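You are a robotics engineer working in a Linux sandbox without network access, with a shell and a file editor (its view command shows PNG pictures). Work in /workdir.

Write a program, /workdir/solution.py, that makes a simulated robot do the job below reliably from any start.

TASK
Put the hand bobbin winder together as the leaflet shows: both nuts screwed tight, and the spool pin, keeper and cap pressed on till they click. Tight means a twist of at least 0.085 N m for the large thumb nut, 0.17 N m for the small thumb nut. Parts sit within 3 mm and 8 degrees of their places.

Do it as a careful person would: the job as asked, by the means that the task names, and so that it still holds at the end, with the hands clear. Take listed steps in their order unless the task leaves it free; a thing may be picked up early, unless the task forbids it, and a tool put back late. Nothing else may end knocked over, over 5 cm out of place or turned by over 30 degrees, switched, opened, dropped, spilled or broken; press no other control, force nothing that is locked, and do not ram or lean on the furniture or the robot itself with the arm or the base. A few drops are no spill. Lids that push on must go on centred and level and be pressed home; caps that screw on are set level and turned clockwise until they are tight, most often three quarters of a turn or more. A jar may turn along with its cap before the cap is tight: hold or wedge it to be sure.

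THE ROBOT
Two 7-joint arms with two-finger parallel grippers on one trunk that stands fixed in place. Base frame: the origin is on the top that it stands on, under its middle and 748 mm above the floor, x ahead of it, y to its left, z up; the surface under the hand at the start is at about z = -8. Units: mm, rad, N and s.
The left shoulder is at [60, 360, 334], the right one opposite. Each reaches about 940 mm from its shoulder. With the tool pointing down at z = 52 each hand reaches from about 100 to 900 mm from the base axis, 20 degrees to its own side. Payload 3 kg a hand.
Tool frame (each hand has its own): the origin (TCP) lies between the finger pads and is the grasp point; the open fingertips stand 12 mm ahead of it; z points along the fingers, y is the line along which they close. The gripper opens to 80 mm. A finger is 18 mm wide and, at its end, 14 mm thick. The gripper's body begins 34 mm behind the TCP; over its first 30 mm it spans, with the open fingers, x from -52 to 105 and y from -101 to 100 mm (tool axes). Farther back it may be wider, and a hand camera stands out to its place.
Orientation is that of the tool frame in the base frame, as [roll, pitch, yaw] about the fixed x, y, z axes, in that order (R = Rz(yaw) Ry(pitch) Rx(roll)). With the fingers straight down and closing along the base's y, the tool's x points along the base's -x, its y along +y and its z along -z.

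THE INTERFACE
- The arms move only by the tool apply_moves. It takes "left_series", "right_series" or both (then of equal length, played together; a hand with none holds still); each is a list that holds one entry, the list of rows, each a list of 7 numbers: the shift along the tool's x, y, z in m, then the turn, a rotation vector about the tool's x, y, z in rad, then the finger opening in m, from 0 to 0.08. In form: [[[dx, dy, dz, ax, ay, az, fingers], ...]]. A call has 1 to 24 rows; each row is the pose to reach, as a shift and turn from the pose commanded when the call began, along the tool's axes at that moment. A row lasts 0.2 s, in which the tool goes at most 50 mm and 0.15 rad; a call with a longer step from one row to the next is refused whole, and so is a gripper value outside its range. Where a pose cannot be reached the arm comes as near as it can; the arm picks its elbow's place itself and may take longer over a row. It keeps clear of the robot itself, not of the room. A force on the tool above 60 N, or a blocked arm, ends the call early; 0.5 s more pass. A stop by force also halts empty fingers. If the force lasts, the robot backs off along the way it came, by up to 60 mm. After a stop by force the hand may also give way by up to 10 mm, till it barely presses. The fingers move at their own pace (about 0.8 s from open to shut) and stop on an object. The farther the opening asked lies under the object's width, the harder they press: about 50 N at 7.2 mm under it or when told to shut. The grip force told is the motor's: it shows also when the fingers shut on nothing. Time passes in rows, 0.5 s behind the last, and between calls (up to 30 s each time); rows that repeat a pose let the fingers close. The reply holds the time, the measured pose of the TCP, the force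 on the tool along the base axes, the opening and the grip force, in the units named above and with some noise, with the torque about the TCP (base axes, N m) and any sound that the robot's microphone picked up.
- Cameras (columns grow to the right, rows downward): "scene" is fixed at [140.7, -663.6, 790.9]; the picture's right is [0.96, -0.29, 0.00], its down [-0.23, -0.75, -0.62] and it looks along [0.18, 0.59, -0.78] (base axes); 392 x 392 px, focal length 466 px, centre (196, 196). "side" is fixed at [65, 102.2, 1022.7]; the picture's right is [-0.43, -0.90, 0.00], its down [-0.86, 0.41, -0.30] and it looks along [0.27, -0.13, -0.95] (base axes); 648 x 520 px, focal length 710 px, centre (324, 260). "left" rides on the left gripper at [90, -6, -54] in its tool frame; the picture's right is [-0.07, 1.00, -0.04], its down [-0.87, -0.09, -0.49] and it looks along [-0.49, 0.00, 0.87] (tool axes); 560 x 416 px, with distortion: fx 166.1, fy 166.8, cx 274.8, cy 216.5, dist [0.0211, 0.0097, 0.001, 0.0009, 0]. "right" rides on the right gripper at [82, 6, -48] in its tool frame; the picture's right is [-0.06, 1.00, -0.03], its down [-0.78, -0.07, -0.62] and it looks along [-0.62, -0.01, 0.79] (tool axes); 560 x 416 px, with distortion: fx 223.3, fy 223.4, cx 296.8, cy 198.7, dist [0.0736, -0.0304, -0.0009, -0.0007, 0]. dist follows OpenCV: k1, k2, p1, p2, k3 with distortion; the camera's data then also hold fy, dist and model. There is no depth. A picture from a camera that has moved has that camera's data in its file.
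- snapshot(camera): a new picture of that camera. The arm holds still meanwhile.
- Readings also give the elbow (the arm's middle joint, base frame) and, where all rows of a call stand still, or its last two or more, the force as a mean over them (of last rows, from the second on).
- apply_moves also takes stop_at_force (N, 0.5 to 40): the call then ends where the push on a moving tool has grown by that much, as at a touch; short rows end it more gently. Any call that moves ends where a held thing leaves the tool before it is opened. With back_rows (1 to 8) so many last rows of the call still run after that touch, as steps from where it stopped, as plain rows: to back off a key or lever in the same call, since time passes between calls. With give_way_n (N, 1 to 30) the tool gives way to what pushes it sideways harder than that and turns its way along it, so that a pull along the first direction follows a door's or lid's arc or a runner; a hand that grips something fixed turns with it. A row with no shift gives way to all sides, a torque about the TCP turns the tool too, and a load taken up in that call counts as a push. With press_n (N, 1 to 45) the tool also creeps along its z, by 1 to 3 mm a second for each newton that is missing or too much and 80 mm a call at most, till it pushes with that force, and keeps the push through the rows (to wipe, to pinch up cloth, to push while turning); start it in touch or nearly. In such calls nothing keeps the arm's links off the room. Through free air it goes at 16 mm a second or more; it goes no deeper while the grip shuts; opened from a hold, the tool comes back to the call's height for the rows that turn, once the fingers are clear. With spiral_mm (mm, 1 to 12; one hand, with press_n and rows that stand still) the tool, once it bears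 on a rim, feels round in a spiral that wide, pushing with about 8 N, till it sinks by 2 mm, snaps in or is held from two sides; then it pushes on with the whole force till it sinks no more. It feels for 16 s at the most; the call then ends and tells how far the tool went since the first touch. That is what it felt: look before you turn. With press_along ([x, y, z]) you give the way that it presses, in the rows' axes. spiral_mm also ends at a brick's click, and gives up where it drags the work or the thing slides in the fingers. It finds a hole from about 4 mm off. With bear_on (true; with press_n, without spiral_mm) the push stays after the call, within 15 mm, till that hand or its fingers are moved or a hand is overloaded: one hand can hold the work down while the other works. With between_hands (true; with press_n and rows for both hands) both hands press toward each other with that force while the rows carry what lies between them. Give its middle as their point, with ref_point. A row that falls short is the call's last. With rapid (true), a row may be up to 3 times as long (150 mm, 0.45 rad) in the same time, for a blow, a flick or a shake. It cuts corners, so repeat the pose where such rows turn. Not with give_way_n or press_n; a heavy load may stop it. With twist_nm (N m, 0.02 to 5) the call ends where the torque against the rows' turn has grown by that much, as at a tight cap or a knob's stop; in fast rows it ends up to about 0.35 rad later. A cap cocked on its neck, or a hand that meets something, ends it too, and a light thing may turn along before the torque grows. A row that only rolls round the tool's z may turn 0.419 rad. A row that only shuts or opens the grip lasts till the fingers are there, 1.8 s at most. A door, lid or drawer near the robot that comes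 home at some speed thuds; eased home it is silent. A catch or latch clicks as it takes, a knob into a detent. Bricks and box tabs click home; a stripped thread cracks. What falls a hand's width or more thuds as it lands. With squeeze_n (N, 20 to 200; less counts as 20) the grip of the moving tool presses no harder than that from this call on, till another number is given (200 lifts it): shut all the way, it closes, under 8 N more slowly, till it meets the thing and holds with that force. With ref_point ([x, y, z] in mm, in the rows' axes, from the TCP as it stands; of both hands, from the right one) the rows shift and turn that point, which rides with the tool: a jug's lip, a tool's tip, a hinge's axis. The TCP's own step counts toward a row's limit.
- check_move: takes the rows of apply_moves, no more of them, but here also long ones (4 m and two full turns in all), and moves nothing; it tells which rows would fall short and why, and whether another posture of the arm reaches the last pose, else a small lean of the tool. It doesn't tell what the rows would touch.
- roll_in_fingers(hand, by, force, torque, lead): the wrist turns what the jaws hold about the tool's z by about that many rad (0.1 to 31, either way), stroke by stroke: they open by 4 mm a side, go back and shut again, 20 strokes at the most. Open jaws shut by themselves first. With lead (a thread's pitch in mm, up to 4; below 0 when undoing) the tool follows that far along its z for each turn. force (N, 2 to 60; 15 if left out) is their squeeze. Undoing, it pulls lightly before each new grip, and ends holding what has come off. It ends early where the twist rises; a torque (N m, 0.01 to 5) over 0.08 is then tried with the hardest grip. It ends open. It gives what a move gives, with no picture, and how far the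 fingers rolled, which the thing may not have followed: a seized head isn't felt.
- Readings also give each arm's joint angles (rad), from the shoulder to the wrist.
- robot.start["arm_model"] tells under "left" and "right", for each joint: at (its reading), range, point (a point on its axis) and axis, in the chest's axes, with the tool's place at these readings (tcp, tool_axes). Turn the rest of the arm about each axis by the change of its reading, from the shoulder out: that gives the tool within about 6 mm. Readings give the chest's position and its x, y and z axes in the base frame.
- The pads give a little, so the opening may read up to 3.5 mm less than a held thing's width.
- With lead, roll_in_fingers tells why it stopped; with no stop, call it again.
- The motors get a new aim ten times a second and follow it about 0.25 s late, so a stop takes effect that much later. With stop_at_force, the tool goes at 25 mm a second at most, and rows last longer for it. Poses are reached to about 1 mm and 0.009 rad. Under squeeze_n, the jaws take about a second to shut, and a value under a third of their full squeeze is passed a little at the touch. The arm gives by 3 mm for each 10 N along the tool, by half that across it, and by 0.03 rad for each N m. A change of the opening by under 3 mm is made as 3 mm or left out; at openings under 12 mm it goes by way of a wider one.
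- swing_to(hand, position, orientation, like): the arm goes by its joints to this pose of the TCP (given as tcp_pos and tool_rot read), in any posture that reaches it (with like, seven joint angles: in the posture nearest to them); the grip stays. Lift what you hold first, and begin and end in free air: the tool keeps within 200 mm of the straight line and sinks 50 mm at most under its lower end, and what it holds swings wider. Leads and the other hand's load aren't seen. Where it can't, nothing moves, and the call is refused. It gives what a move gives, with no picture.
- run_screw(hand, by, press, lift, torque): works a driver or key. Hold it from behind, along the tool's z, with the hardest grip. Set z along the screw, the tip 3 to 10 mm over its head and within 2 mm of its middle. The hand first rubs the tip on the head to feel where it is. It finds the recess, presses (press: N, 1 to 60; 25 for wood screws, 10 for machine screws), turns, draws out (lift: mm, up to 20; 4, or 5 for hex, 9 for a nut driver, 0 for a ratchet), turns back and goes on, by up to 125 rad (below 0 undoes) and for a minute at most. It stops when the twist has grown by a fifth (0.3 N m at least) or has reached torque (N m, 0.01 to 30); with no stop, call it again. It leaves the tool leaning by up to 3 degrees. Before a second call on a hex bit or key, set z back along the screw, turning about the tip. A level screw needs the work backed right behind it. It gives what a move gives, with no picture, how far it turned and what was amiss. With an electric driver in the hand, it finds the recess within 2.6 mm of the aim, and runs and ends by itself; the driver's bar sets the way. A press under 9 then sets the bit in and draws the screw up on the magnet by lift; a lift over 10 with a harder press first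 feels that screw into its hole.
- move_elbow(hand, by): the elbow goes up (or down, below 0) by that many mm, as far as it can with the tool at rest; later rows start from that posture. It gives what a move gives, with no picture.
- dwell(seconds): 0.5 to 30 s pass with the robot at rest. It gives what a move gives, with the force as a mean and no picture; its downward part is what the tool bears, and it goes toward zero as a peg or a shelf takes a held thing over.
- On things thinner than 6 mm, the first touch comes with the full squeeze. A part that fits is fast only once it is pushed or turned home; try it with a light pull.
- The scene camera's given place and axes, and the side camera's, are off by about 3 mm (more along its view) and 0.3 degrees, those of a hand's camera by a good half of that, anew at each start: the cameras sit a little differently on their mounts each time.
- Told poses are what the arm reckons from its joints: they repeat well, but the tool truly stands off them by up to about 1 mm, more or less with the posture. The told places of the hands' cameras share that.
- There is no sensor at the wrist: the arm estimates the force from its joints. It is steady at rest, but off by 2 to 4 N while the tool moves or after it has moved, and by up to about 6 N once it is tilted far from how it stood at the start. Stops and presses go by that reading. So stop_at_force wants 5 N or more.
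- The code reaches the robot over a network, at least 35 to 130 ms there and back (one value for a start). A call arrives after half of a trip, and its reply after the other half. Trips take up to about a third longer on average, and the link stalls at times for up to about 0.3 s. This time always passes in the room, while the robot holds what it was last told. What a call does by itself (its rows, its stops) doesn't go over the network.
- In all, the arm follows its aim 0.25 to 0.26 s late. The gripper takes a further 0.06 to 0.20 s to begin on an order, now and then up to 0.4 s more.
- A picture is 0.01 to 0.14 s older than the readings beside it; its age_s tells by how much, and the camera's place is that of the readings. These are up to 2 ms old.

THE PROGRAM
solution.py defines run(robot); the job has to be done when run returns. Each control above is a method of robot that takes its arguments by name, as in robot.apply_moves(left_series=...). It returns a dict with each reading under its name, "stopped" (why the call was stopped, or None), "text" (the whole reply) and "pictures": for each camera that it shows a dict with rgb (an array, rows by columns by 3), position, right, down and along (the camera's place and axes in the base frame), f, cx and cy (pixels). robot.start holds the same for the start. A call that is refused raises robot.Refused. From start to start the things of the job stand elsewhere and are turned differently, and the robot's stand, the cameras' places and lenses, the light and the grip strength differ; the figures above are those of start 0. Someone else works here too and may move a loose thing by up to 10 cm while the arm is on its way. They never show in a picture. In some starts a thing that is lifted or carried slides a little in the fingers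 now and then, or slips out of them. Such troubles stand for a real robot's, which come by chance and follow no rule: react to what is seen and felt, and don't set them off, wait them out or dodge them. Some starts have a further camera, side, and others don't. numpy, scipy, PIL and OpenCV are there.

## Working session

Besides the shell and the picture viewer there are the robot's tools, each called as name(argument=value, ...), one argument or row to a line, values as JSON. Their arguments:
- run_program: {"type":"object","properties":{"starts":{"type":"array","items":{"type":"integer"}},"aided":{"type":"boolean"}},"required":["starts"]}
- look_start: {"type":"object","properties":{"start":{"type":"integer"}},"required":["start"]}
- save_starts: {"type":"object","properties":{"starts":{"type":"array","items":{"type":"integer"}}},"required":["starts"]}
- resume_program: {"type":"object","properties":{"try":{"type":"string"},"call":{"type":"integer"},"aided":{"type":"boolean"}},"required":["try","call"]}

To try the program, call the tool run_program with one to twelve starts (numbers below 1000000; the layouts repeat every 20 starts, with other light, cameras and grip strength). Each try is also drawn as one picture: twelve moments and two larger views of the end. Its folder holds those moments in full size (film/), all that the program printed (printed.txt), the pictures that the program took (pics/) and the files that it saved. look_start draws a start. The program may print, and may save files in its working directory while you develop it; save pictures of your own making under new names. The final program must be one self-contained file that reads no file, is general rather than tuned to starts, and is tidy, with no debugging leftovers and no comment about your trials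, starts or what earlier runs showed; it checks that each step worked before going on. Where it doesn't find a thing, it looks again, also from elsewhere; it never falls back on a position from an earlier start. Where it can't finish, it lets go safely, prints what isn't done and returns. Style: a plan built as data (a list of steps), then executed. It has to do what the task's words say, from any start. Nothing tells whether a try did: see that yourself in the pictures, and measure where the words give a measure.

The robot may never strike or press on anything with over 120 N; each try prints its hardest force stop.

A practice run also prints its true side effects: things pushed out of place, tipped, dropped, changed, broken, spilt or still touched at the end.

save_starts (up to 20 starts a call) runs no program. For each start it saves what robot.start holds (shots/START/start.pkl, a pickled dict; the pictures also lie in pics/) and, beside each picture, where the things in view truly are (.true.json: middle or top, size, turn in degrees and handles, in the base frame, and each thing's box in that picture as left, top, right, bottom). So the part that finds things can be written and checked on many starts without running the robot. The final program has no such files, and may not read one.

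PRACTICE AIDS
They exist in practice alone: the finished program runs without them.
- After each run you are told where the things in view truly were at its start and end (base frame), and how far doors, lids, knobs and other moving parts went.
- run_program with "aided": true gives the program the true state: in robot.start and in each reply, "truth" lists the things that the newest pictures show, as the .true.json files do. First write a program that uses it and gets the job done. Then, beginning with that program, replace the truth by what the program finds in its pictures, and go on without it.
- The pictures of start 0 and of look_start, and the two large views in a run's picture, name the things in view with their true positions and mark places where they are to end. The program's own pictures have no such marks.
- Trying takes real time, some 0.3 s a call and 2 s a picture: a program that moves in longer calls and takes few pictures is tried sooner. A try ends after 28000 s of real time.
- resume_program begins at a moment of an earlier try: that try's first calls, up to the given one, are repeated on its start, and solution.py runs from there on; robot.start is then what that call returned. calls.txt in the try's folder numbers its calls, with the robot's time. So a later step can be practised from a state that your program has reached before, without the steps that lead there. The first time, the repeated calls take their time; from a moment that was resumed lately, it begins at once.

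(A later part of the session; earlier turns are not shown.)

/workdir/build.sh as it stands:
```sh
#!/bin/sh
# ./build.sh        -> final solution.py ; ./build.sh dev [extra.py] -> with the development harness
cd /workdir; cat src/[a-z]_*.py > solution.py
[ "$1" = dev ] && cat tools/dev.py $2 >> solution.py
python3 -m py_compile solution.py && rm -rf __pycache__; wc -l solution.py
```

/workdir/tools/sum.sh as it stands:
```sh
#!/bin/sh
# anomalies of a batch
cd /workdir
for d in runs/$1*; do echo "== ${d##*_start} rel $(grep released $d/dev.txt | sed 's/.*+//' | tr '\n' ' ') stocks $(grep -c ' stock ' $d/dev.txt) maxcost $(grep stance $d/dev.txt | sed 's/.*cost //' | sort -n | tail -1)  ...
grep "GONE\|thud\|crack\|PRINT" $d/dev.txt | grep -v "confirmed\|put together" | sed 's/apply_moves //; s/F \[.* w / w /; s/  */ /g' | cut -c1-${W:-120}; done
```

```bash
cd /workdir; tools/sum.sh 072; W=150 ./dv 072_start328 "STEP small thumb nut" | sed '/STEP spool pin/,$d' | head -60
```

```text
== 326 rel 0 20 20 20 20 20 20 20 20 20  stocks 1 maxcost 3.8 spirals 1 notches 6 held 0 short 0
== 327 rel 0 20 20 20 20 20 20 20 20 20  stocks 1 maxcost 3.9 spirals 0 notches 14 held 0 short 0
== 328 rel -0 20 20 20 20 20 20 20 20 20  stocks 1 maxcost 4.5 spirals 1 notches 9 held 0 short 0
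 897 #471 PRINT small thumb nut: the hand strayed while turning it
== 329 rel -0 20 20 20 20 20 20 20 20 20  stocks 2 maxcost 4.0 spirals 0 notches 20 held 0 short 0
 860 #465 PRINT small thumb nut: the fingers did not close on it
== 330 rel 0 20 20 20 20 20 20 20 20 20  stocks 1 maxcost 3.2 spirals 0 notches 9 held 0 short 0
== 331 rel -0 20 20 20 20 20 20 20 20 20  stocks 1 maxcost 3.5 spirals 1 notches 20 held 0 short 0
== 333 rel 0 20 20 20 20 20 20 20 20 20  stocks 1 maxcost 3.8 spirals 1 notches 11 held 0 short 0
== 336 rel 0 20 20 20 20 20 20 20 20 20  stocks 1 maxcost 4.5 spirals 2 notches 8 held 0 short 0
 572 #259 follow 31 long-arm bobbin [286.54 271.5 5.85] GONE
 813 #431 STEP small thumb nut
 819 #438 follow 56 small thumb nut [268.09 262.54 8.28] [0.45 0.81 0.58] ax [0. 0. 1.] q 0.81 
 819 #438 stance right [268.54 263.35 17.91] [2.23 -0. 0. ] cost 1.8
 835 #445 right {'squeeze_n': 200.0} [268.5,263.4,17.4] F [0.5,0.9,1.4] M 0.08 w 23.7 
 835 #445 held [0.13 -0. 15.42] tilt 0.004
 842 #453 fit 57 locate_base base d [-0.16 0.16 0.34] w [0. 0. -0.02] q 0.89 s 0.9796
 842 #453 sight_load 58 [0. 0. 0.]
 857 #461 right [271.9,74.7,87.0] F [0.4,-0.9,1.3] M 0.12 w 23.7 stopped by force
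 857 #462 sight_load 59 [0. 0. 0.]
 875 #463 right {'press_n': 8,'spiral_mm': 4} [268.3,72.7,82.8] F [-1.2,0.3,6.3] M 0.03 w 23.7 the right tool went since the first touch: [-3.4,-1.4,-
 875 #463 off aim right [-3.6 -2. -4.2] [268.3 72.7 82.8] [1.9 0.01 0. ] [0.81 0.3 0.28 2.46 -0.2 0.4 -0.63]
 875 #463 lowered [-78.71 -37.53 66.95] rest 67 [1.89 0.01 0. ]
 897 #471 roll_in_fingers right [265.2,71.4,75.3] F [-1.0,-0.8,1.0] M -0.01 w 38.5 fingers rolled: 3.002 | strokes: 2
 897 #471 PRINT small thumb nut: the hand strayed while turning it
 907 #475 swing_to right [359.9,-619.7,290.5] F [0.9,1.0,1.0] M 0.04 w 38.5 
 910 #477 swing_to right [360.1,-620.2,290.3] F [1.2,1.6,1.8] M 0.17 w 38.5 
 913 #478 swing_to left [360.8,619.9,290.1] F [-0.9,0.6,-1.3] M -0.01 w 79.5 
 920 #480 swing_to left [271.8,74.1,156.6] F [1.0,0.4,-0.9] M 0.2 w 79.5 
 925 #487 fit 60 locate_base base d [-2.35 -0.47 0.07] w [0. 0. 2.03] q 0.93 s 0.9801
 925 #487 fit 61 <genexpr> small thumb nut d [-0.15 -0.35 5.51] w [0. 0. 0.] q 0.90 
 925 #487 fit 62 <genexpr> small thumb nut d [-0.15 -0.26 2.72] w [0. 0. 0.] q 0.90 
 925 #487 fit 63 <genexpr> small thumb nut d [-0.14 -0.19 -0.09] w [0. 0. 0.] q 0.88 
 925 #487 fit 64 <genexpr> small thumb nut d [-0.14 -0.13 -2.95] w [0. 0. 0.] q 0.88 
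 947 #494 roll_in_fingers left [268.5,72.6,76.7] F [-1.5,-1.1,-1.1] M -0.01 w 38.1 fingers rolled: 3.002 | strokes: 2
 960 #496 roll_in_fingers left [267.7,72.3,77.1] F [-1.3,1.3,-2.4] M -0.01 w 38.1 fingers rolled: 3.002 | strokes: 2
 973 #498 roll_in_fingers left [268.3,72.7,77.2] F [-0.2,-1.1,-1.1] M 0.02 w 37.7 fingers rolled: 3.002 | strokes: 2
 986 #500 roll_in_fingers left [269.1,72.9,76.4] F [-0.7,-0.7,-0.1] M 0.07 w 38.1 fingers rolled: 3.002 | strokes: 2
 999 #502 roll_in_fingers left [268.7,72.8,77.4] F [0.4,-0.8,-2.0] M 0.04 w 37.7 fingers rolled: 3.002 | strokes: 2
1012 #504 roll_in_fingers left [268.5,72.9,77.4] F [0.6,-0.3,-0.5] M -0.03 w 38.1 fingers rolled: 3.002 | strokes: 2
1025 #506 roll_in_fingers left [269.0,72.6,76.6] F [0.1,-0.1,-2.2] M 0.05 w 38.5 fingers rolled: 3.002 | strokes: 2
1038 #508 roll_in_fingers left [268.9,72.6,77.6] F [-0.1,-1.2,-2.5] M 0.07 w 37.7 fingers rolled: 3.002 | strokes: 2
1051 #510 roll_in_fingers left [268.7,72.9,77.4] F [0.6,-0.5,-2.0] M 0.01 w 37.7 fingers rolled: 3.002 | strokes: 2
1064 #512 roll_in_fingers left [268.5,72.6,77.2] F [0.7,-0.7,-2.2] M 0.06 w 37.7 fingers rolled: 3.002 | strokes: 2
1078 #514 roll_in_fingers left [268.6,72.8,77.5] F [-0.8,0.8,-0.1] M 0.04 w 37.7 fingers rolled: 3.002 | strokes: 2
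1095 #516 roll_in_fingers left [267.8,73.1,76.3] F [1.4,0.3,-1.5] M -0.03 w 37.7 fingers rolled: 0.559 | strokes: 2 | stopped: the twist at the wrist 
1100 #520 swing_to left [267.9,73.4,136.6] F [0.6,1.1,-2.0] M -0.04 w 79.5 
1104 #525 fit 65 locate_base base d [0.09 -0.44 -0.42] w [0. 0. -0.28] q 0.91 s 0.9839
1104 #525 fit 66 <genexpr> small thumb nut d [0.01 -0.1 0.22] w [0. 0. 0.] q 0.79 
1119 #533 TWIST 0.19 45 
1119 #534 fit 67 <genexpr> base d [0.11 0.25 -0.4 ] w [0. 0. 0.09] q 0.79 s 0.9839
1119 #534 fit 68 <genexpr> base d [0.11 0.25 -0.4 ] w [0. 0. 0.09] q 0.78 s 0.9839
1119 #534 fit 69 <genexpr> base d [0.11 0.25 -0.4 ] w [0. 0. 0.09] q 0.78 s 0.9839
1126 #538 TWIST 0.14 45 
1126 #539 fit 70 <genexpr> base d [0.08 -0.15 -0.05] w [0. 0. -0.02] q 0.81 s 0.9839
1126 #539 fit 71 <genexpr> base d [0.08 -0.15 -0.05] w [0. 0. -0.01] q 0.81 s 0.9839
1126 #539 fit 72 <genexpr> base d [0.08 -0.15 -0.05] w [0. 0. -0.02] q 0.81 s 0.9839
1131 #543 TWIST 0.28 45 
1131 #544 fit 73 <genexpr> base d [-0.01 0.06 -0.02] w [0. 0. 0.07] q 0.77 s 0.9839
1131 #544 fit 74 <genexpr> base d [-0.01 0.07 -0.03] w [0. 0. 0.07] q 0.77 s 0.9839
1131 #544 fit 75 <genexpr> base d [-0.01 0.06 -0.03] w [0. 0. 0.07] q 0.77 s 0.9839
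1138 #548 TWIST 0.11 45 
1138 #549 fit 76 <genexpr> base d [-0.02 -0.15 0.07] w [0. 0. 0.02] q 0.78 s 0.9839
1138 #549 fit 77 <genexpr> base d [-0.02 -0.15 0.07] w [0. 0. 0.02] q 0.78 s 0.9839
1138 #549 fit 78 <genexpr> base d [-0.02 -0.15 0.07] w [0. 0. 0.02] q 0.79 s 0.9839
1143 #553 TWIST 0.31 45 
1143 #553 TIGHT True
1149 #559 fit 79 locate_base base d [-0.18 0.67 0.04] w [0. 0. 0.17] q 0.91 s 0.9814
1149 #559 fit 80 <genexpr> small thumb nut d [-0.08 -0. 0.9 ] w [0. 0. 0.] q 0.85 
```

```bash
cd /workdir && ./build.sh; grep -n "open(\|pickle\|truth\|import os\|development" solution.py; awk 'length>120' solution.py | wc -l; python3 -m pyflakes solution.py 2>&1 | head; ls runs | sed 's/.*start//' | sort -nu | awk '$1>=320' | tr '\n' ' '; md5sum solution.py
```

```text
1794 solution.py
0
python3.13: No module named pyflakes
320 322 323 324 325 326 327 328 329 330 331 333 336 04f393bacb93fb02e9b1b1bd0753e2d6  solution.py
```

run_program(
  starts=[1000,1001,1012,1014,1015,1017,1018,1019],
)

```text
start 1000: the program ran to its end; ended at 1462 s after 751 calls; force stops 0; side effects: none; picture: runs/073_start1000/film.png
truly, at the start (base frame, mm): crank wheel middle [407.0, -228.0, 18.0], turned -138.0 degrees; drive spindle middle [514.0, 28.0, 32.0], turned 117.0 degrees; long-arm bobbin middle [312.0, 328.0, 6.0], turned -178.0 degrees; tension disc middle [390.0, 201.0, 14.0], turned -95.0 degrees; tension disc middle [398.0, 266.0, 14.0], turned -110.0 degrees; tension spring middle [372.0, -394.0, 8.0], turned 97.0 degrees; large spool middle [463.0, 53.0, 30.0], turned -29.0 degrees; large thumb nut middle [297.0, -402.0, 8.0], turned 39.0 degrees; bobbin keeper middle [320.0, 147.0, 8.0], turned 4.0 degrees; small thumb nut middle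 [305.0, -222.0, 8.0], turned -100.0 degrees; spool pin middle [540.0, 229.0, 7.0], turned -74.0 degrees; spool cap middle [442.0, -392.0, 9.0], turned 42.0 degrees; bobbin winder leaflet middle [636.0, -60.0, 124.0], turned -97.0 degrees
truly, at the end (base frame, mm): crank wheel middle [329.0, -81.0, 51.0], turned -96.0 degrees; drive spindle middle [309.0, -20.0, 52.0], turned 74.0 degrees; long-arm bobbin middle [309.0, -20.0, 68.0], turned 178.0 degrees; tension disc middle [308.0, 43.0, 36.0], turned -110.0 degrees; tension disc middle [308.0, 43.0, 40.0], turned -123.0 degrees; tension spring middle [307.0, 44.0, 50.0], turned 150.0 degrees; large spool middle [371.0, 42.0, 72.0], turned -3.0 degrees; large thumb nut middle [329.0, -80.0, 68.0], turned -107.0 degrees; bobbin keeper middle [309.0, -20.0, 81.0], turned 9.0 degrees; small thumb nut middle [308.0, 44.0, 64.0], turned -140.0 degrees; spool pin middle [371.0, 41.0, 67.0], turned -23.0 degrees; spool cap middle [371.0, 41.0, 109.0], turned 99.0 degrees
The winder is put together.

start 1001: the program ran to its end; ended at 1416 s after 724 calls; force stops 0; side effects: none; picture: runs/073_start1001/film.png
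truly, at the start (base frame, mm): crank wheel middle [388.0, -160.0, 22.0], turned -123.0 degrees; drive spindle middle [441.0, -33.0, 36.0], turned 71.0 degrees; long-arm bobbin middle [290.0, -308.0, 10.0], turned -60.0 degrees; tension disc middle [308.0, 297.0, 19.0], turned 102.0 degrees; tension disc middle [306.0, 362.0, 19.0], turned -69.0 degrees; tension spring middle [430.0, 345.0, 13.0], turned 110.0 degrees; large spool middle [427.0, 208.0, 34.0], turned 139.0 degrees; large thumb nut middle [306.0, -142.0, 12.0], turned -10.0 degrees; bobbin keeper middle [496.0, -318.0, 3.0], turned 2.0 degrees; small thumb nut middle [416.0, 403.0, 12.0], turned -81.0 degrees; spool pin middle [331.0, 469.0, 13.0], turned 82.0 degrees; spool cap middle [346.0, -308.0, 13.0], turned -11.0 degrees; bobbin winder leaflet middle [580.0, 117.0, 128.0], turned -88.0 degrees; project board middle [318.0, 56.0, 9.0], turned -88.0 degrees; winder base middle [286.0, 55.0, 41.0], turned -88.0 degrees
truly, at the end (base frame, mm): crank wheel middle [291.0, 10.0, 55.0], turned 21.0 degrees; drive spindle middle [261.0, 66.0, 56.0], turned 164.0 degrees; long-arm bobbin middle [260.0, 65.0, 72.0], turned 2.0 degrees; tension disc middle [249.0, 128.0, 40.0], turned -97.0 degrees; tension disc middle [249.0, 129.0, 44.0], turned -163.0 degrees; tension spring middle [249.0, 128.0, 54.0], turned 14.0 degrees; large spool middle [312.0, 136.0, 76.0], turned 75.0 degrees; large thumb nut middle [290.0, 9.0, 72.0], turned -15.0 degrees; bobbin keeper middle [261.0, 66.0, 85.0], turned 108.0 degrees; small thumb nut middle [249.0, 128.0, 68.0], turned -62.0 degrees; spool pin middle [311.0, 136.0, 71.0], turned 100.0 degrees; spool cap middle [311.0, 136.0, 113.0], turned 14.0 degrees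; laundry tub middle [555.0, -840.0, 33.0], turned -84.0 degrees
The winder is put together.

start 1012: the program ran to its end; ended at 1424 s after 716 calls; force stops 0; side effects: none; picture: runs/073_start1012/film.png
truly, at the start (base frame, mm): crank wheel middle [421.0, -139.0, 25.0], turned 30.0 degrees; drive spindle middle [425.0, 4.0, 39.0], turned -76.0 degrees; long-arm bobbin middle [314.0, 409.0, 13.0], turned -33.0 degrees; tension disc middle [304.0, 300.0, 21.0], turned 108.0 degrees; tension disc middle [299.0, 366.0, 21.0], turned 79.0 degrees; tension spring middle [238.0, 203.0, 15.0], turned -115.0 degrees; large spool middle [447.0, 96.0, 37.0], turned 58.0 degrees; large thumb nut middle [344.0, -294.0, 14.0], turned -42.0 degrees; bobbin keeper middle [477.0, -242.0, 14.0], turned 54.0 degrees; small thumb nut middle [409.0, -249.0, 14.0], turned 120.0 degrees; spool pin middle [445.0, 315.0, 14.0], turned -60.0 degrees; spool cap middle [318.0, -153.0, 15.0], turned 54.0 degrees; bobbin winder leaflet middle [598.0, 74.0, 130.0], turned -85.0 degrees; project board middle [324.0, 51.0, 12.0], turned -85.0 degrees; winder base middle [291.0, 49.0, 44.0], turned -85.0 degrees
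truly, at the end (base frame, mm): crank wheel middle [298.0, 2.0, 59.0], turned 86.0 degrees; drive spindle middle [266.0, 59.0, 60.0], turned -91.0 degrees; long-arm bobbin middle [266.0, 59.0, 77.0], turned -145.0 degrees; tension disc middle [252.0, 123.0, 43.0], turned -83.0 degrees; tension disc middle [252.0, 123.0, 48.0], turned -113.0 degrees; tension spring middle [251.0, 122.0, 58.0], turned -154.0 degrees; large spool middle [317.0, 133.0, 80.0], turned 5.0 degrees; large thumb nut middle [298.0, 2.0, 77.0], turned -39.0 degrees; bobbin keeper middle [266.0, 59.0, 90.0], turned 101.0 degrees; small thumb nut middle [252.0, 123.0, 72.0], turned 2.0 degrees; spool pin middle [316.0, 133.0, 76.0], turned 63.0 degrees; spool cap middle [316.0, 133.0, 118.0], turned 99.0 degrees; laundry tub middle [597.0, -834.0, 34.0], turned -81.0 degrees
The winder is put together.

start 1014: the program ran to its end; ended at 1602 s after 765 calls; force stops 0; side effects: none; picture: runs/073_start1014/film.png
truly, at the start (base frame, mm): crank wheel middle [424.0, -263.0, 24.0], turned 18.0 degrees; drive spindle middle [466.0, -30.0, 38.0], turned -174.0 degrees; long-arm bobbin middle [370.0, -472.0, 11.0], turned 11.0 degrees; tension disc middle [341.0, 179.0, 20.0], turned -73.0 degrees; tension disc middle [335.0, 246.0, 20.0], turned -87.0 degrees; tension spring middle [241.0, 226.0, 14.0], turned 27.0 degrees; large spool middle [487.0, 35.0, 36.0], turned -49.0 degrees; large thumb nut middle [310.0, -293.0, 13.0], turned -28.0 degrees; bobbin keeper middle [490.0, -415.0, 13.0], turned 5.0 degrees; small thumb nut middle [250.0, 285.0, 13.0], turned 173.0 degrees; spool pin middle [573.0, 351.0, 9.0], turned 77.0 degrees; spool cap middle [340.0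, -393.0, 14.0], turned 49.0 degrees; bobbin winder leaflet middle [636.0, -57.0, 129.0], turned -85.0 degrees; winder base middle [329.0, -74.0, 43.0], turned -85.0 degrees; project board middle [363.0, -71.0, 10.0], turned -85.0 degrees
truly, at the end (base frame, mm): crank wheel middle [337.0, -122.0, 58.0], turned 74.0 degrees; drive spindle middle [303.0, -64.0, 59.0], turned -142.0 degrees; long-arm bobbin middle [303.0, -64.0, 76.0], turned 114.0 degrees; tension disc middle [289.0, 0.0, 42.0], turned -29.0 degrees; tension disc middle [289.0, 0.0, 47.0], turned 26.0 degrees; tension spring middle [289.0, 1.0, 57.0], turned -46.0 degrees; large spool middle [354.0, 10.0, 79.0], turned -119.0 degrees; large thumb nut middle [337.0, -122.0, 76.0], turned -10.0 degrees; bobbin keeper middle [303.0, -64.0, 89.0], turned 75.0 degrees; small thumb nut middle [289.0, 0.0, 71.0], turned -82.0 degrees; spool pin middle [354.0, 11.0, 75.0], turned 171.0 degrees; spool cap middle [354.0, 11.0, 118.0], turned 119.0 degrees; door lever middle [701.0, 843.0, 277.0], turned to -0.0 degrees (shut 0.0, open 40.0)
truly, parts that move: door lever turns from 0 (shut) to 40 (open) degrees: -0 at the start, -0 to -0 on the way, -0 at the end
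The winder is put together.

start 1015: the program ran to its end; ended at 1541 s after 770 calls; force stops 0; side effects: none; picture: runs/073_start1015/film.png
truly, at the start (base frame, mm): crank wheel middle [392.0, -269.0, 19.0], turned -161.0 degrees; drive spindle middle [445.0, -103.0, 32.0], turned 2.0 degrees; long-arm bobbin middle [249.0, -319.0, 6.0], turned -135.0 degrees; tension disc middle [349.0, 196.0, 15.0], turned -105.0 degrees; tension disc middle [355.0, 262.0, 15.0], turned 94.0 degrees; tension spring middle [297.0, -388.0, 9.0], turned 91.0 degrees; large spool middle [458.0, 26.0, 30.0], turned 22.0 degrees; large thumb nut middle [236.0, -387.0, 8.0], turned -128.0 degrees; bobbin keeper middle [343.0, 308.0, 8.0], turned -173.0 degrees; small thumb nut middle [526.0, 177.0, -1.0], turned 175.0 degrees; spool pin middle [426.0, 241.0, 13.0], turned 34.0 degrees; spool cap middle [427.0, -409.0, 9.0], turned -16.0 degrees; bobbin winder leaflet middle [599.0, -73.0, 125.0], turned -95.0 degrees; project board middle [326.0, -47.0, 6.0], turned -95.0 degrees
truly, at the end (base frame, mm): crank wheel middle [291.0, -89.0, 52.0], turned -173.0 degrees; drive spindle middle [270.0, -29.0, 53.0], turned 84.0 degrees; long-arm bobbin middle [270.0, -29.0, 69.0], turned -76.0 degrees; tension disc middle [267.0, 35.0, 37.0], turned -63.0 degrees; tension disc middle [268.0, 36.0, 41.0], turned 159.0 degrees; tension spring middle [268.0, 36.0, 51.0], turned -154.0 degrees; large spool middle [331.0, 35.0, 73.0], turned -34.0 degrees; large thumb nut middle [291.0, -89.0, 70.0], turned -110.0 degrees; bobbin keeper middle [270.0, -29.0, 82.0], turned 178.0 degrees; small thumb nut middle [267.0, 36.0, 65.0], turned 75.0 degrees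; spool pin middle [331.0, 35.0, 69.0], turned 116.0 degrees; spool cap middle [331.0, 35.0, 110.0], turned 47.0 degrees
The winder is put together.

start 1017: the program ran to its end; ended at 1329 s after 695 calls; force stops 0; side effects: none; picture: runs/073_start1017/film.png
truly, at the start (base frame, mm): crank wheel middle [391.0, -175.0, 18.0], turned 102.0 degrees; drive spindle middle [497.0, 75.0, 32.0], turned 160.0 degrees; long-arm bobbin middle [475.0, 340.0, 5.0], turned -87.0 degrees; tension disc middle [373.0, 293.0, 14.0], turned -80.0 degrees; tension disc middle [379.0, 360.0, 14.0], turned -84.0 degrees; tension spring middle [464.0, 438.0, 8.0], turned -65.0 degrees; large spool middle [452.0, 119.0, 30.0], turned -67.0 degrees; large thumb nut middle [400.0, -338.0, 7.0], turned 144.0 degrees; bobbin keeper middle [238.0, -236.0, 7.0], turned -75.0 degrees; small thumb nut middle [237.0, -293.0, 7.0], turned -49.0 degrees; spool pin middle [344.0, 449.0, 8.0], turned 128.0 degrees; spool cap middle [310.0, -205.0, 8.0], turned 91.0 degrees; bobbin winder leaflet middle [622.0, 3.0, 123.0], turned -95.0 degrees; winder base middle [319.0, 49.0, 37.0], turned -95.0 degrees; project board middle [352.0, 46.0, 4.0], turned -95.0 degrees
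truly, at the end (base frame, mm): crank wheel middle [317.0, 2.0, 51.0], turned 131.0 degrees; drive spindle middle [295.0, 63.0, 53.0], turned 107.0 degrees; long-arm bobbin middle [295.0, 63.0, 69.0], turned -112.0 degrees; tension disc middle [291.0, 129.0, 41.0], turned -101.0 degrees; tension disc middle [291.0, 128.0, 36.0], turned 2.0 degrees; tension spring middle [291.0, 128.0, 51.0], turned -121.0 degrees; large spool middle [357.0, 128.0, 73.0], turned -79.0 degrees; large thumb nut middle [317.0, 2.0, 70.0], turned 114.0 degrees; bobbin keeper middle [295.0, 63.0, 82.0], turned -43.0 degrees; small thumb nut middle [291.0, 129.0, 65.0], turned -52.0 degrees; spool pin middle [356.0, 128.0, 68.0], turned 96.0 degrees; spool cap middle [356.0, 129.0, 111.0], turned 119.0 degrees; laundry tub middle [474.0, -873.0, 25.0], turned -91.0 degrees
The winder is put together.

start 1018: the program ran to its end; ended at 1519 s after 751 calls; force stops 0; side effects: none; picture: runs/073_start1018/film.png
truly, at the start (base frame, mm): crank wheel middle [437.0, -196.0, 24.0], turned -84.0 degrees; drive spindle middle [498.0, -18.0, 38.0], turned -97.0 degrees; long-arm bobbin middle [440.0, 280.0, 11.0], turned -16.0 degrees; tension disc middle [394.0, 280.0, 20.0], turned 105.0 degrees; tension disc middle [397.0, 350.0, 20.0], turned 97.0 degrees; tension spring middle [418.0, 382.0, 14.0], turned -127.0 degrees; large spool middle [505.0, 153.0, 36.0], turned 69.0 degrees; large thumb nut middle [340.0, -367.0, 13.0], turned 92.0 degrees; bobbin keeper middle [542.0, -259.0, 3.0], turned 53.0 degrees; small thumb nut middle [457.0, -316.0, 13.0], turned -90.0 degrees; spool pin middle [480.0, 426.0, 12.0], turned -75.0 degrees; spool cap middle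 [311.0, -291.0, 14.0], turned 134.0 degrees; bobbin winder leaflet middle [657.0, 10.0, 128.0], turned -93.0 degrees
truly, at the end (base frame, mm): crank wheel middle [349.0, -25.0, 59.0], turned -101.0 degrees; drive spindle middle [323.0, 38.0, 60.0], turned -129.0 degrees; long-arm bobbin middle [322.0, 39.0, 78.0], turned -55.0 degrees; tension disc middle [317.0, 106.0, 43.0], turned 85.0 degrees; tension disc middle [317.0, 106.0, 48.0], turned 89.0 degrees; tension spring middle [317.0, 106.0, 58.0], turned -118.0 degrees; large spool middle [385.0, 107.0, 81.0], turned 34.0 degrees; large thumb nut middle [349.0, -25.0, 78.0], turned -152.0 degrees; bobbin keeper middle [323.0, 38.0, 91.0], turned -25.0 degrees; small thumb nut middle [317.0, 106.0, 73.0], turned -22.0 degrees; spool pin middle [385.0, 108.0, 77.0], turned 44.0 degrees; spool cap middle [385.0, 108.0, 121.0], turned 165.0 degrees; laundry tub middle [540.0, -891.0, 32.0], turned -89.0 degrees
The winder is put together.

start 1019: the program ran to its end; ended at 1409 s after 686 calls; force stops 0; side effects: none; picture: runs/073_start1019/film.png
truly, at the start (base frame, mm): crank wheel middle [403.0, -312.0, 22.0], turned 127.0 degrees; drive spindle middle [480.0, -101.0, 35.0], turned 70.0 degrees; long-arm bobbin middle [333.0, 262.0, 10.0], turned 48.0 degrees; tension disc middle [365.0, 163.0, 18.0], turned -89.0 degrees; tension disc middle [369.0, 228.0, 18.0], turned -112.0 degrees; tension spring middle [434.0, -395.0, 12.0], turned 83.0 degrees; large spool middle [477.0, 12.0, 33.0], turned -32.0 degrees; large thumb nut middle [437.0, -454.0, 11.0], turned 51.0 degrees; bobbin keeper middle [400.0, 260.0, 12.0], turned 83.0 degrees; small thumb nut middle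 [306.0, -296.0, 11.0], turned 27.0 degrees; spool pin middle [486.0, 168.0, 17.0], turned 34.0 degrees; spool cap middle [317.0, -458.0, 12.0], turned 71.0 degrees; bobbin winder leaflet middle [618.0, -109.0, 128.0], turned -92.0 degrees; project board middle [350.0, -79.0, 9.0], turned -94.0 degrees; winder base middle [317.0, -77.0, 41.0], turned -94.0 degrees
truly, at the end (base frame, mm): crank wheel middle [316.0, -122.0, 54.0], turned 126.0 degrees; drive spindle middle [294.0, -62.0, 56.0], turned -156.0 degrees; long-arm bobbin middle [294.0, -62.0, 72.0], turned 46.0 degrees; tension disc middle [291.0, 2.0, 39.0], turned -90.0 degrees; tension disc middle [291.0, 1.0, 44.0], turned -135.0 degrees; tension spring middle [291.0, 2.0, 54.0], turned -169.0 degrees; large spool middle [354.0, 1.0, 75.0], turned -101.0 degrees; large thumb nut middle [316.0, -122.0, 72.0], turned -70.0 degrees; bobbin keeper middle [294.0, -62.0, 84.0], turned 107.0 degrees; small thumb nut middle [291.0, 1.0, 68.0], turned 142.0 degrees; spool pin middle [354.0, 0.0, 71.0], turned -81.0 degrees; spool cap middle [354.0, 0.0, 112.0], turned 176.0 degrees
The winder is put together.
```

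```bash
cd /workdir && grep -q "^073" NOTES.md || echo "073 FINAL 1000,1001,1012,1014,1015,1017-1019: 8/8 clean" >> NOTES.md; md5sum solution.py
```

```text
04f393bacb93fb02e9b1b1bd0753e2d6  solution.py
```

View /workdir/runs/073_start1019/film.png

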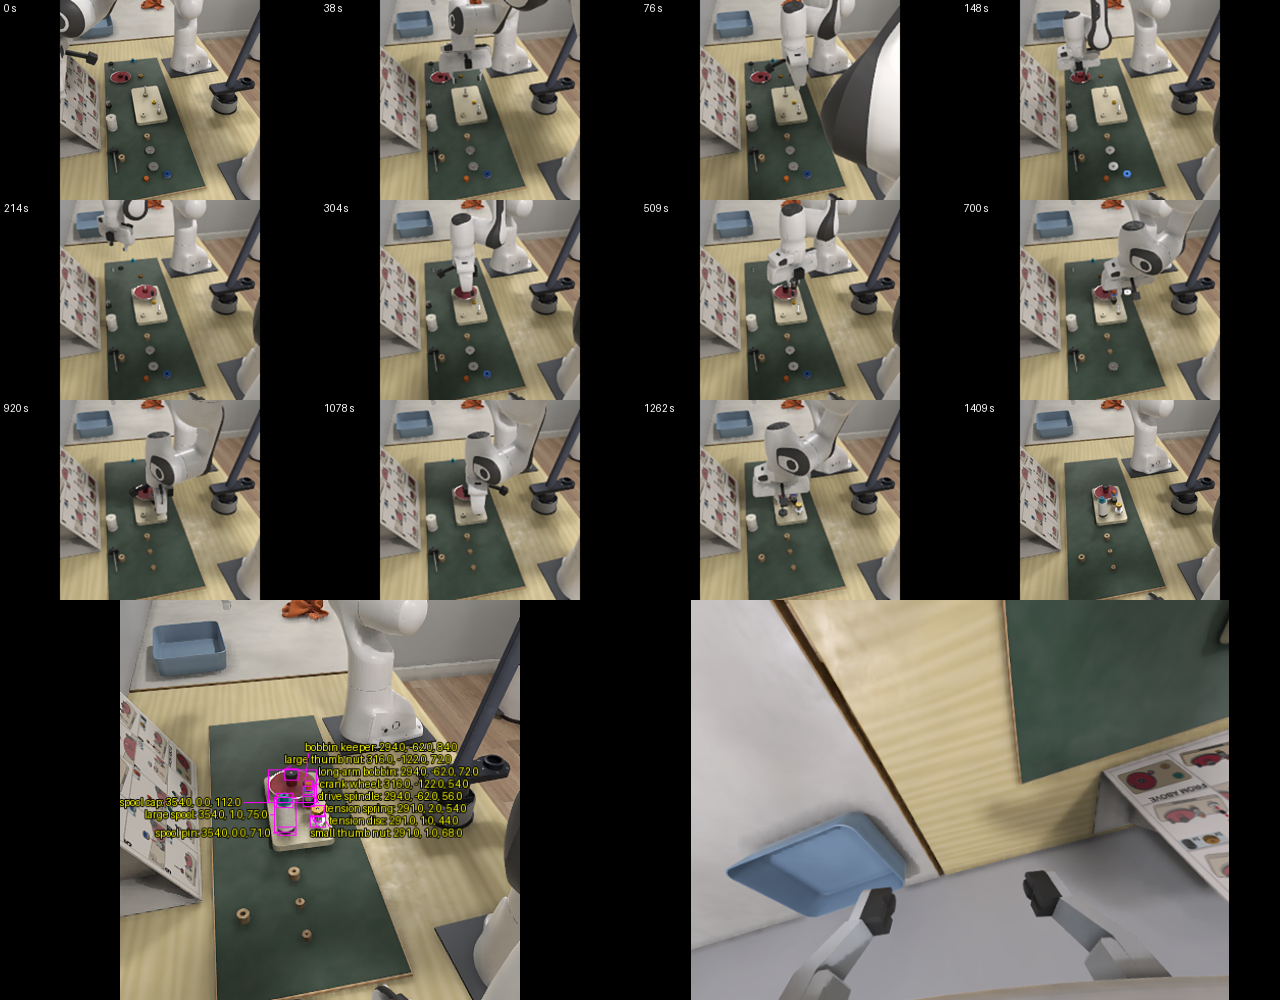

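run_program(
  starts=[1002,1003,1004,1005,1006,1007],
)

```text
start 1002: the program ran to its end; ended at 1408 s after 732 calls; force stops 0; side effects: none; picture: runs/074_start1002/film.png
truly, at the start (base frame, mm): crank wheel middle [474.0, -138.0, 23.0], turned -55.0 degrees; drive spindle middle [492.0, -25.0, 37.0], turned -103.0 degrees; long-arm bobbin middle [486.0, 387.0, 11.0], turned -70.0 degrees; tension disc middle [378.0, 292.0, 19.0], turned -72.0 degrees; tension disc middle [374.0, 358.0, 19.0], turned 99.0 degrees; tension spring middle [531.0, -349.0, 13.0], turned -40.0 degrees; large spool middle [494.0, 267.0, 35.0], turned -94.0 degrees; large thumb nut middle [376.0, -320.0, 12.0], turned -124.0 degrees; small thumb nut middle [529.0, -262.0, 12.0], turned -28.0 degrees; spool pin middle [296.0, 396.0, 18.0], turned 161.0 degrees; spool cap middle [460.0, -294.0, 14.0], turned 40.0 degrees; bobbin winder leaflet middle [667.0, 80.0, 129.0], turned -86.0 degrees; project board middle [395.0, 46.0, 10.0], turned -86.0 degrees
truly, at the end (base frame, mm): crank wheel middle [369.0, -4.0, 56.0], turned -86.0 degrees; drive spindle middle [337.0, 54.0, 58.0], turned -117.0 degrees; long-arm bobbin middle [338.0, 54.0, 74.0], turned -87.0 degrees; tension disc middle [325.0, 117.0, 41.0], turned -11.0 degrees; tension disc middle [325.0, 117.0, 46.0], turned 149.0 degrees; tension spring middle [325.0, 116.0, 56.0], turned 19.0 degrees; large spool middle [389.0, 127.0, 78.0], turned -129.0 degrees; large thumb nut middle [369.0, -3.0, 75.0], turned 118.0 degrees; bobbin keeper middle [337.0, 54.0, 87.0], turned -15.0 degrees; small thumb nut middle [325.0, 118.0, 70.0], turned -1.0 degrees; spool pin middle [389.0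, 126.0, 74.0], turned -95.0 degrees; spool cap middle [389.0, 126.0, 116.0], turned 86.0 degrees
The winder is put together.

start 1003: the program ran to its end; ended at 1360 s after 690 calls; force stops 0; side effects: none; picture: runs/074_start1003/film.png
truly, at the start (base frame, mm): crank wheel middle [396.0, -235.0, 28.0], turned -110.0 degrees; drive spindle middle [400.0, 64.0, 42.0], turned -28.0 degrees; long-arm bobbin middle [293.0, 361.0, 15.0], turned 29.0 degrees; tension disc middle [333.0, 253.0, 24.0], turned -84.0 degrees; tension disc middle [333.0, 321.0, 24.0], turned -83.0 degrees; tension spring middle [278.0, 192.0, 17.0], turned 71.0 degrees; large spool middle [470.0, 1.0, 40.0], turned -23.0 degrees; large thumb nut middle [502.0, -258.0, 7.0], turned 18.0 degrees; bobbin keeper middle [497.0, -304.0, 7.0], turned 105.0 degrees; small thumb nut middle [286.0, -172.0, 16.0], turned 51.0 degrees; spool pin middle [472.0, 370.0, 16.0], turned -173.0 degrees; spool cap middle [342.0, -365.0, 18.0], turned -14.0 degrees; bobbin winder leaflet middle [605.0, -1.0, 133.0], turned -91.0 degrees
truly, at the end (base frame, mm): crank wheel middle [299.0, -45.0, 61.0], turned 79.0 degrees; drive spindle middle [272.0, 14.0, 63.0], turned -8.0 degrees; long-arm bobbin middle [272.0, 14.0, 80.0], turned 29.0 degrees; tension disc middle [264.0, 80.0, 51.0], turned -38.0 degrees; tension disc middle [264.0, 80.0, 46.0], turned 88.0 degrees; tension spring middle [264.0, 80.0, 61.0], turned 23.0 degrees; large spool middle [330.0, 85.0, 83.0], turned 63.0 degrees; large thumb nut middle [299.0, -46.0, 80.0], turned -136.0 degrees; bobbin keeper middle [272.0, 14.0, 93.0], turned -156.0 degrees; small thumb nut middle [264.0, 80.0, 75.0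], turned 17.0 degrees; spool pin middle [330.0, 84.0, 79.0], turned 149.0 degrees; spool cap middle [330.0, 84.0, 122.0], turned 9.0 degrees; laundry tub middle [520.0, -905.0, 38.0], turned -87.0 degrees
The winder is put together.

start 1004: the program ran to its end; ended at 1369 s after 695 calls; force stops 0; side effects: none; picture: runs/074_start1004/film.png
truly, at the start (base frame, mm): crank wheel middle [492.0, -90.0, 28.0], turned -133.0 degrees; drive spindle middle [478.0, 149.0, 42.0], turned 17.0 degrees; long-arm bobbin middle [302.0, -272.0, 15.0], turned 26.0 degrees; tension disc middle [394.0, 303.0, 24.0], turned -98.0 degrees; tension disc middle [396.0, 372.0, 24.0], turned -91.0 degrees; tension spring middle [525.0, -300.0, 17.0], turned 72.0 degrees; large spool middle [512.0, 78.0, 40.0], turned 179.0 degrees; large thumb nut middle [313.0, -149.0, 16.0], turned -14.0 degrees; bobbin keeper middle [449.0, 437.0, 17.0], turned 13.0 degrees; small thumb nut middle [411.0, 416.0, 16.0], turned 30.0 degrees; spool pin middle [326.0, 337.0, 22.0], turned 148.0 degrees; spool cap middle [527.0, -199.0, 18.0], turned -155.0 degrees; bobbin winder leaflet middle [664.0, 43.0, 132.0], turned -91.0 degrees; project board middle [389.0, 49.0, 14.0], turned -91.0 degrees; winder base middle [355.0, 50.0, 48.0], turned -91.0 degrees
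truly, at the end (base frame, mm): crank wheel middle [357.0, 0.0, 62.0], turned -58.0 degrees; drive spindle middle [334.0, 63.0, 64.0], turned 19.0 degrees; long-arm bobbin middle [334.0, 63.0, 81.0], turned 71.0 degrees; tension disc middle [331.0, 130.0, 51.0], turned -119.0 degrees; tension disc middle [330.0, 130.0, 46.0], turned -101.0 degrees; tension spring middle [331.0, 129.0, 61.0], turned 159.0 degrees; large spool middle [397.0, 130.0, 84.0], turned 97.0 degrees; large thumb nut middle [357.0, 0.0, 81.0], turned 161.0 degrees; bobbin keeper middle [334.0, 63.0, 94.0], turned -57.0 degrees; small thumb nut middle [330.0, 130.0, 76.0], turned -134.0 degrees; spool pin middle [397.0, 129.0, 80.0], turned -64.0 degrees; spool cap middle [397.0, 129.0, 123.0], turned -108.0 degrees; laundry tub middle [569.0, -860.0, 34.0], turned -87.0 degrees
The winder is put together.

start 1005: the program ran to its end; ended at 1304 s after 662 calls; force stops 0; side effects: none; picture: runs/074_start1005/film.png
truly, at the start (base frame, mm): crank wheel middle [514.0, -248.0, 23.0], turned 72.0 degrees; drive spindle middle [514.0, 28.0, 37.0], turned 4.0 degrees; long-arm bobbin middle [451.0, 322.0, 10.0], turned -14.0 degrees; tension disc middle [377.0, 187.0, 19.0], turned -67.0 degrees; tension disc middle [369.0, 256.0, 19.0], turned 96.0 degrees; tension spring middle [359.0, 324.0, 13.0], turned 150.0 degrees; large spool middle [529.0, -132.0, 35.0], turned -174.0 degrees; large thumb nut middle [350.0, -422.0, 12.0], turned -43.0 degrees; bobbin keeper middle [549.0, -411.0, 12.0], turned 124.0 degrees; small thumb nut middle [384.0, -269.0, 12.0], turned -22.0 degrees; spool pin middle [513.0, 231.0, 18.0], turned -102.0 degrees; spool cap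 middle [446.0, -429.0, 13.0], turned -95.0 degrees; bobbin winder leaflet middle [679.0, -35.0, 128.0], turned -83.0 degrees; project board middle [406.0, -66.0, 9.0], turned -83.0 degrees; winder base middle [372.0, -70.0, 43.0], turned -83.0 degrees
truly, at the end (base frame, mm): crank wheel middle [381.0, -119.0, 58.0], turned 178.0 degrees; drive spindle middle [346.0, -61.0, 59.0], turned -16.0 degrees; long-arm bobbin middle [347.0, -61.0, 76.0], turned -19.0 degrees; tension disc middle [330.0, 5.0, 42.0], turned -64.0 degrees; tension disc middle [330.0, 4.0, 47.0], turned 108.0 degrees; tension spring middle [330.0, 4.0, 57.0], turned -142.0 degrees; large spool middle [397.0, 16.0, 80.0], turned -129.0 degrees; large thumb nut middle [381.0, -118.0, 76.0], turned -104.0 degrees; bobbin keeper middle [346.0, -61.0, 89.0], turned -173.0 degrees; small thumb nut middle [330.0, 5.0, 72.0], turned -167.0 degrees; spool pin middle [396.0, 16.0, 75.0], turned 108.0 degrees; spool cap middle [396.0, 16.0, 119.0], turned -37.0 degrees; door lever middle [720.0, 857.0, 276.0], turned to -0.0 degrees (shut 0.0, open 40.0)
truly, parts that move: door lever turns from 0 (shut) to 40 (open) degrees: -0 at the start, -0 to -0 on the way, -0 at the end
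The winder is put together.

start 1006: the program ran to its end; ended at 1508 s after 745 calls; force stops 0; side effects: none; picture: runs/074_start1006/film.png
truly, at the start (base frame, mm): crank wheel middle [454.0, -252.0, 24.0], turned -55.0 degrees; drive spindle middle [494.0, 57.0, 37.0], turned 119.0 degrees; long-arm bobbin middle [451.0, -396.0, 11.0], turned 31.0 degrees; tension disc middle [350.0, 210.0, 20.0], turned -93.0 degrees; tension disc middle [343.0, 276.0, 20.0], turned 77.0 degrees; tension spring middle [477.0, -323.0, 14.0], turned -148.0 degrees; large spool middle [443.0, 35.0, 35.0], turned 171.0 degrees; large thumb nut middle [498.0, -406.0, 13.0], turned -148.0 degrees; bobbin keeper middle [277.0, 304.0, 13.0], turned -153.0 degrees; small thumb nut middle [491.0, 228.0, 13.0], turned 37.0 degrees; spool pin middle [454.0, 348.0, 18.0], turned 66.0 degrees; spool cap middle [320.0, -345.0, 14.0], turned -33.0 degrees; bobbin winder leaflet middle [636.0, 6.0, 129.0], turned -84.0 degrees; project board middle [375.0, -35.0, 10.0], turned -84.0 degrees; winder base middle [342.0, -39.0, 43.0], turned -84.0 degrees
truly, at the end (base frame, mm): crank wheel middle [350.0, -84.0, 57.0], turned 102.0 degrees; drive spindle middle [317.0, -29.0, 58.0], turned 71.0 degrees; long-arm bobbin middle [317.0, -29.0, 75.0], turned 111.0 degrees; tension disc middle [303.0, 34.0, 46.0], turned -96.0 degrees; tension disc middle [303.0, 34.0, 42.0], turned -170.0 degrees; tension spring middle [303.0, 34.0, 56.0], turned -96.0 degrees; large spool middle [367.0, 46.0, 78.0], turned 131.0 degrees; large thumb nut middle [350.0, -85.0, 75.0], turned -66.0 degrees; bobbin keeper middle [317.0, -29.0, 88.0], turned -161.0 degrees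; small thumb nut middle [302.0, 34.0, 70.0], turned 16.0 degrees; spool pin middle [366.0, 45.0, 74.0], turned 113.0 degrees; spool cap middle [366.0, 46.0, 116.0], turned -10.0 degrees; door lever middle [701.0, 884.0, 277.0], turned to -0.0 degrees (shut 0.0, open 40.0)
truly, parts that move: door lever turns from 0 (shut) to 40 (open) degrees: -0 at the start, -0 to -0 on the way, -0 at the end
The winder is put together.

start 1007: the program ran to its end; ended at 1532 s after 766 calls; force stops 0; side effects: none; picture: runs/074_start1007/film.png
truly, at the start (base frame, mm): crank wheel middle [444.0, -250.0, 21.0], turned 76.0 degrees; drive spindle middle [405.0, 71.0, 35.0], turned 154.0 degrees; long-arm bobbin middle [409.0, -423.0, 8.0], turned 113.0 degrees; tension disc middle [386.0, 180.0, 17.0], turned -111.0 degrees; tension disc middle [392.0, 248.0, 17.0], turned -101.0 degrees; tension spring middle [304.0, 162.0, 11.0], turned 122.0 degrees; large spool middle [483.0, -86.0, 33.0], turned 102.0 degrees; large thumb nut middle [315.0, -231.0, 10.0], turned 68.0 degrees; bobbin keeper middle [286.0, -394.0, 10.0], turned -145.0 degrees; small thumb nut middle [512.0, 257.0, 10.0], turned -131.0 degrees; spool pin middle [349.0, 337.0, 12.0], turned 106.0 degrees; spool cap middle [339.0, -449.0, 11.0], turned 61.0 degrees; bobbin winder leaflet middle [638.0, -95.0, 126.0], turned -95.0 degrees; winder base middle [330.0, -69.0, 41.0], turned -95.0 degrees; project board middle [364.0, -72.0, 7.0], turned -95.0 degrees
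truly, at the end (base frame, mm): crank wheel middle [328.0, -115.0, 55.0], turned 157.0 degrees; drive spindle middle [306.0, -52.0, 56.0], turned 170.0 degrees; long-arm bobbin middle [306.0, -53.0, 73.0], turned -174.0 degrees; tension disc middle [303.0, 15.0, 39.0], turned -159.0 degrees; tension disc middle [304.0, 14.0, 44.0], turned -126.0 degrees; tension spring middle [303.0, 14.0, 54.0], turned 57.0 degrees; large spool middle [369.0, 14.0, 77.0], turned 75.0 degrees; large thumb nut middle [329.0, -115.0, 73.0], turned -18.0 degrees; bobbin keeper middle [306.0, -52.0, 86.0], turned -141.0 degrees; small thumb nut middle [303.0, 14.0, 69.0], turned -20.0 degrees; spool pin middle [370.0, 13.0, 72.0], turned -109.0 degrees; spool cap middle [370.0, 13.0, 116.0], turned 164.0 degrees
The winder is put together.
```

```bash
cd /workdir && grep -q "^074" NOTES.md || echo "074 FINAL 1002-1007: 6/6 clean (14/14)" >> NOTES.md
```

```text
(no output)
```

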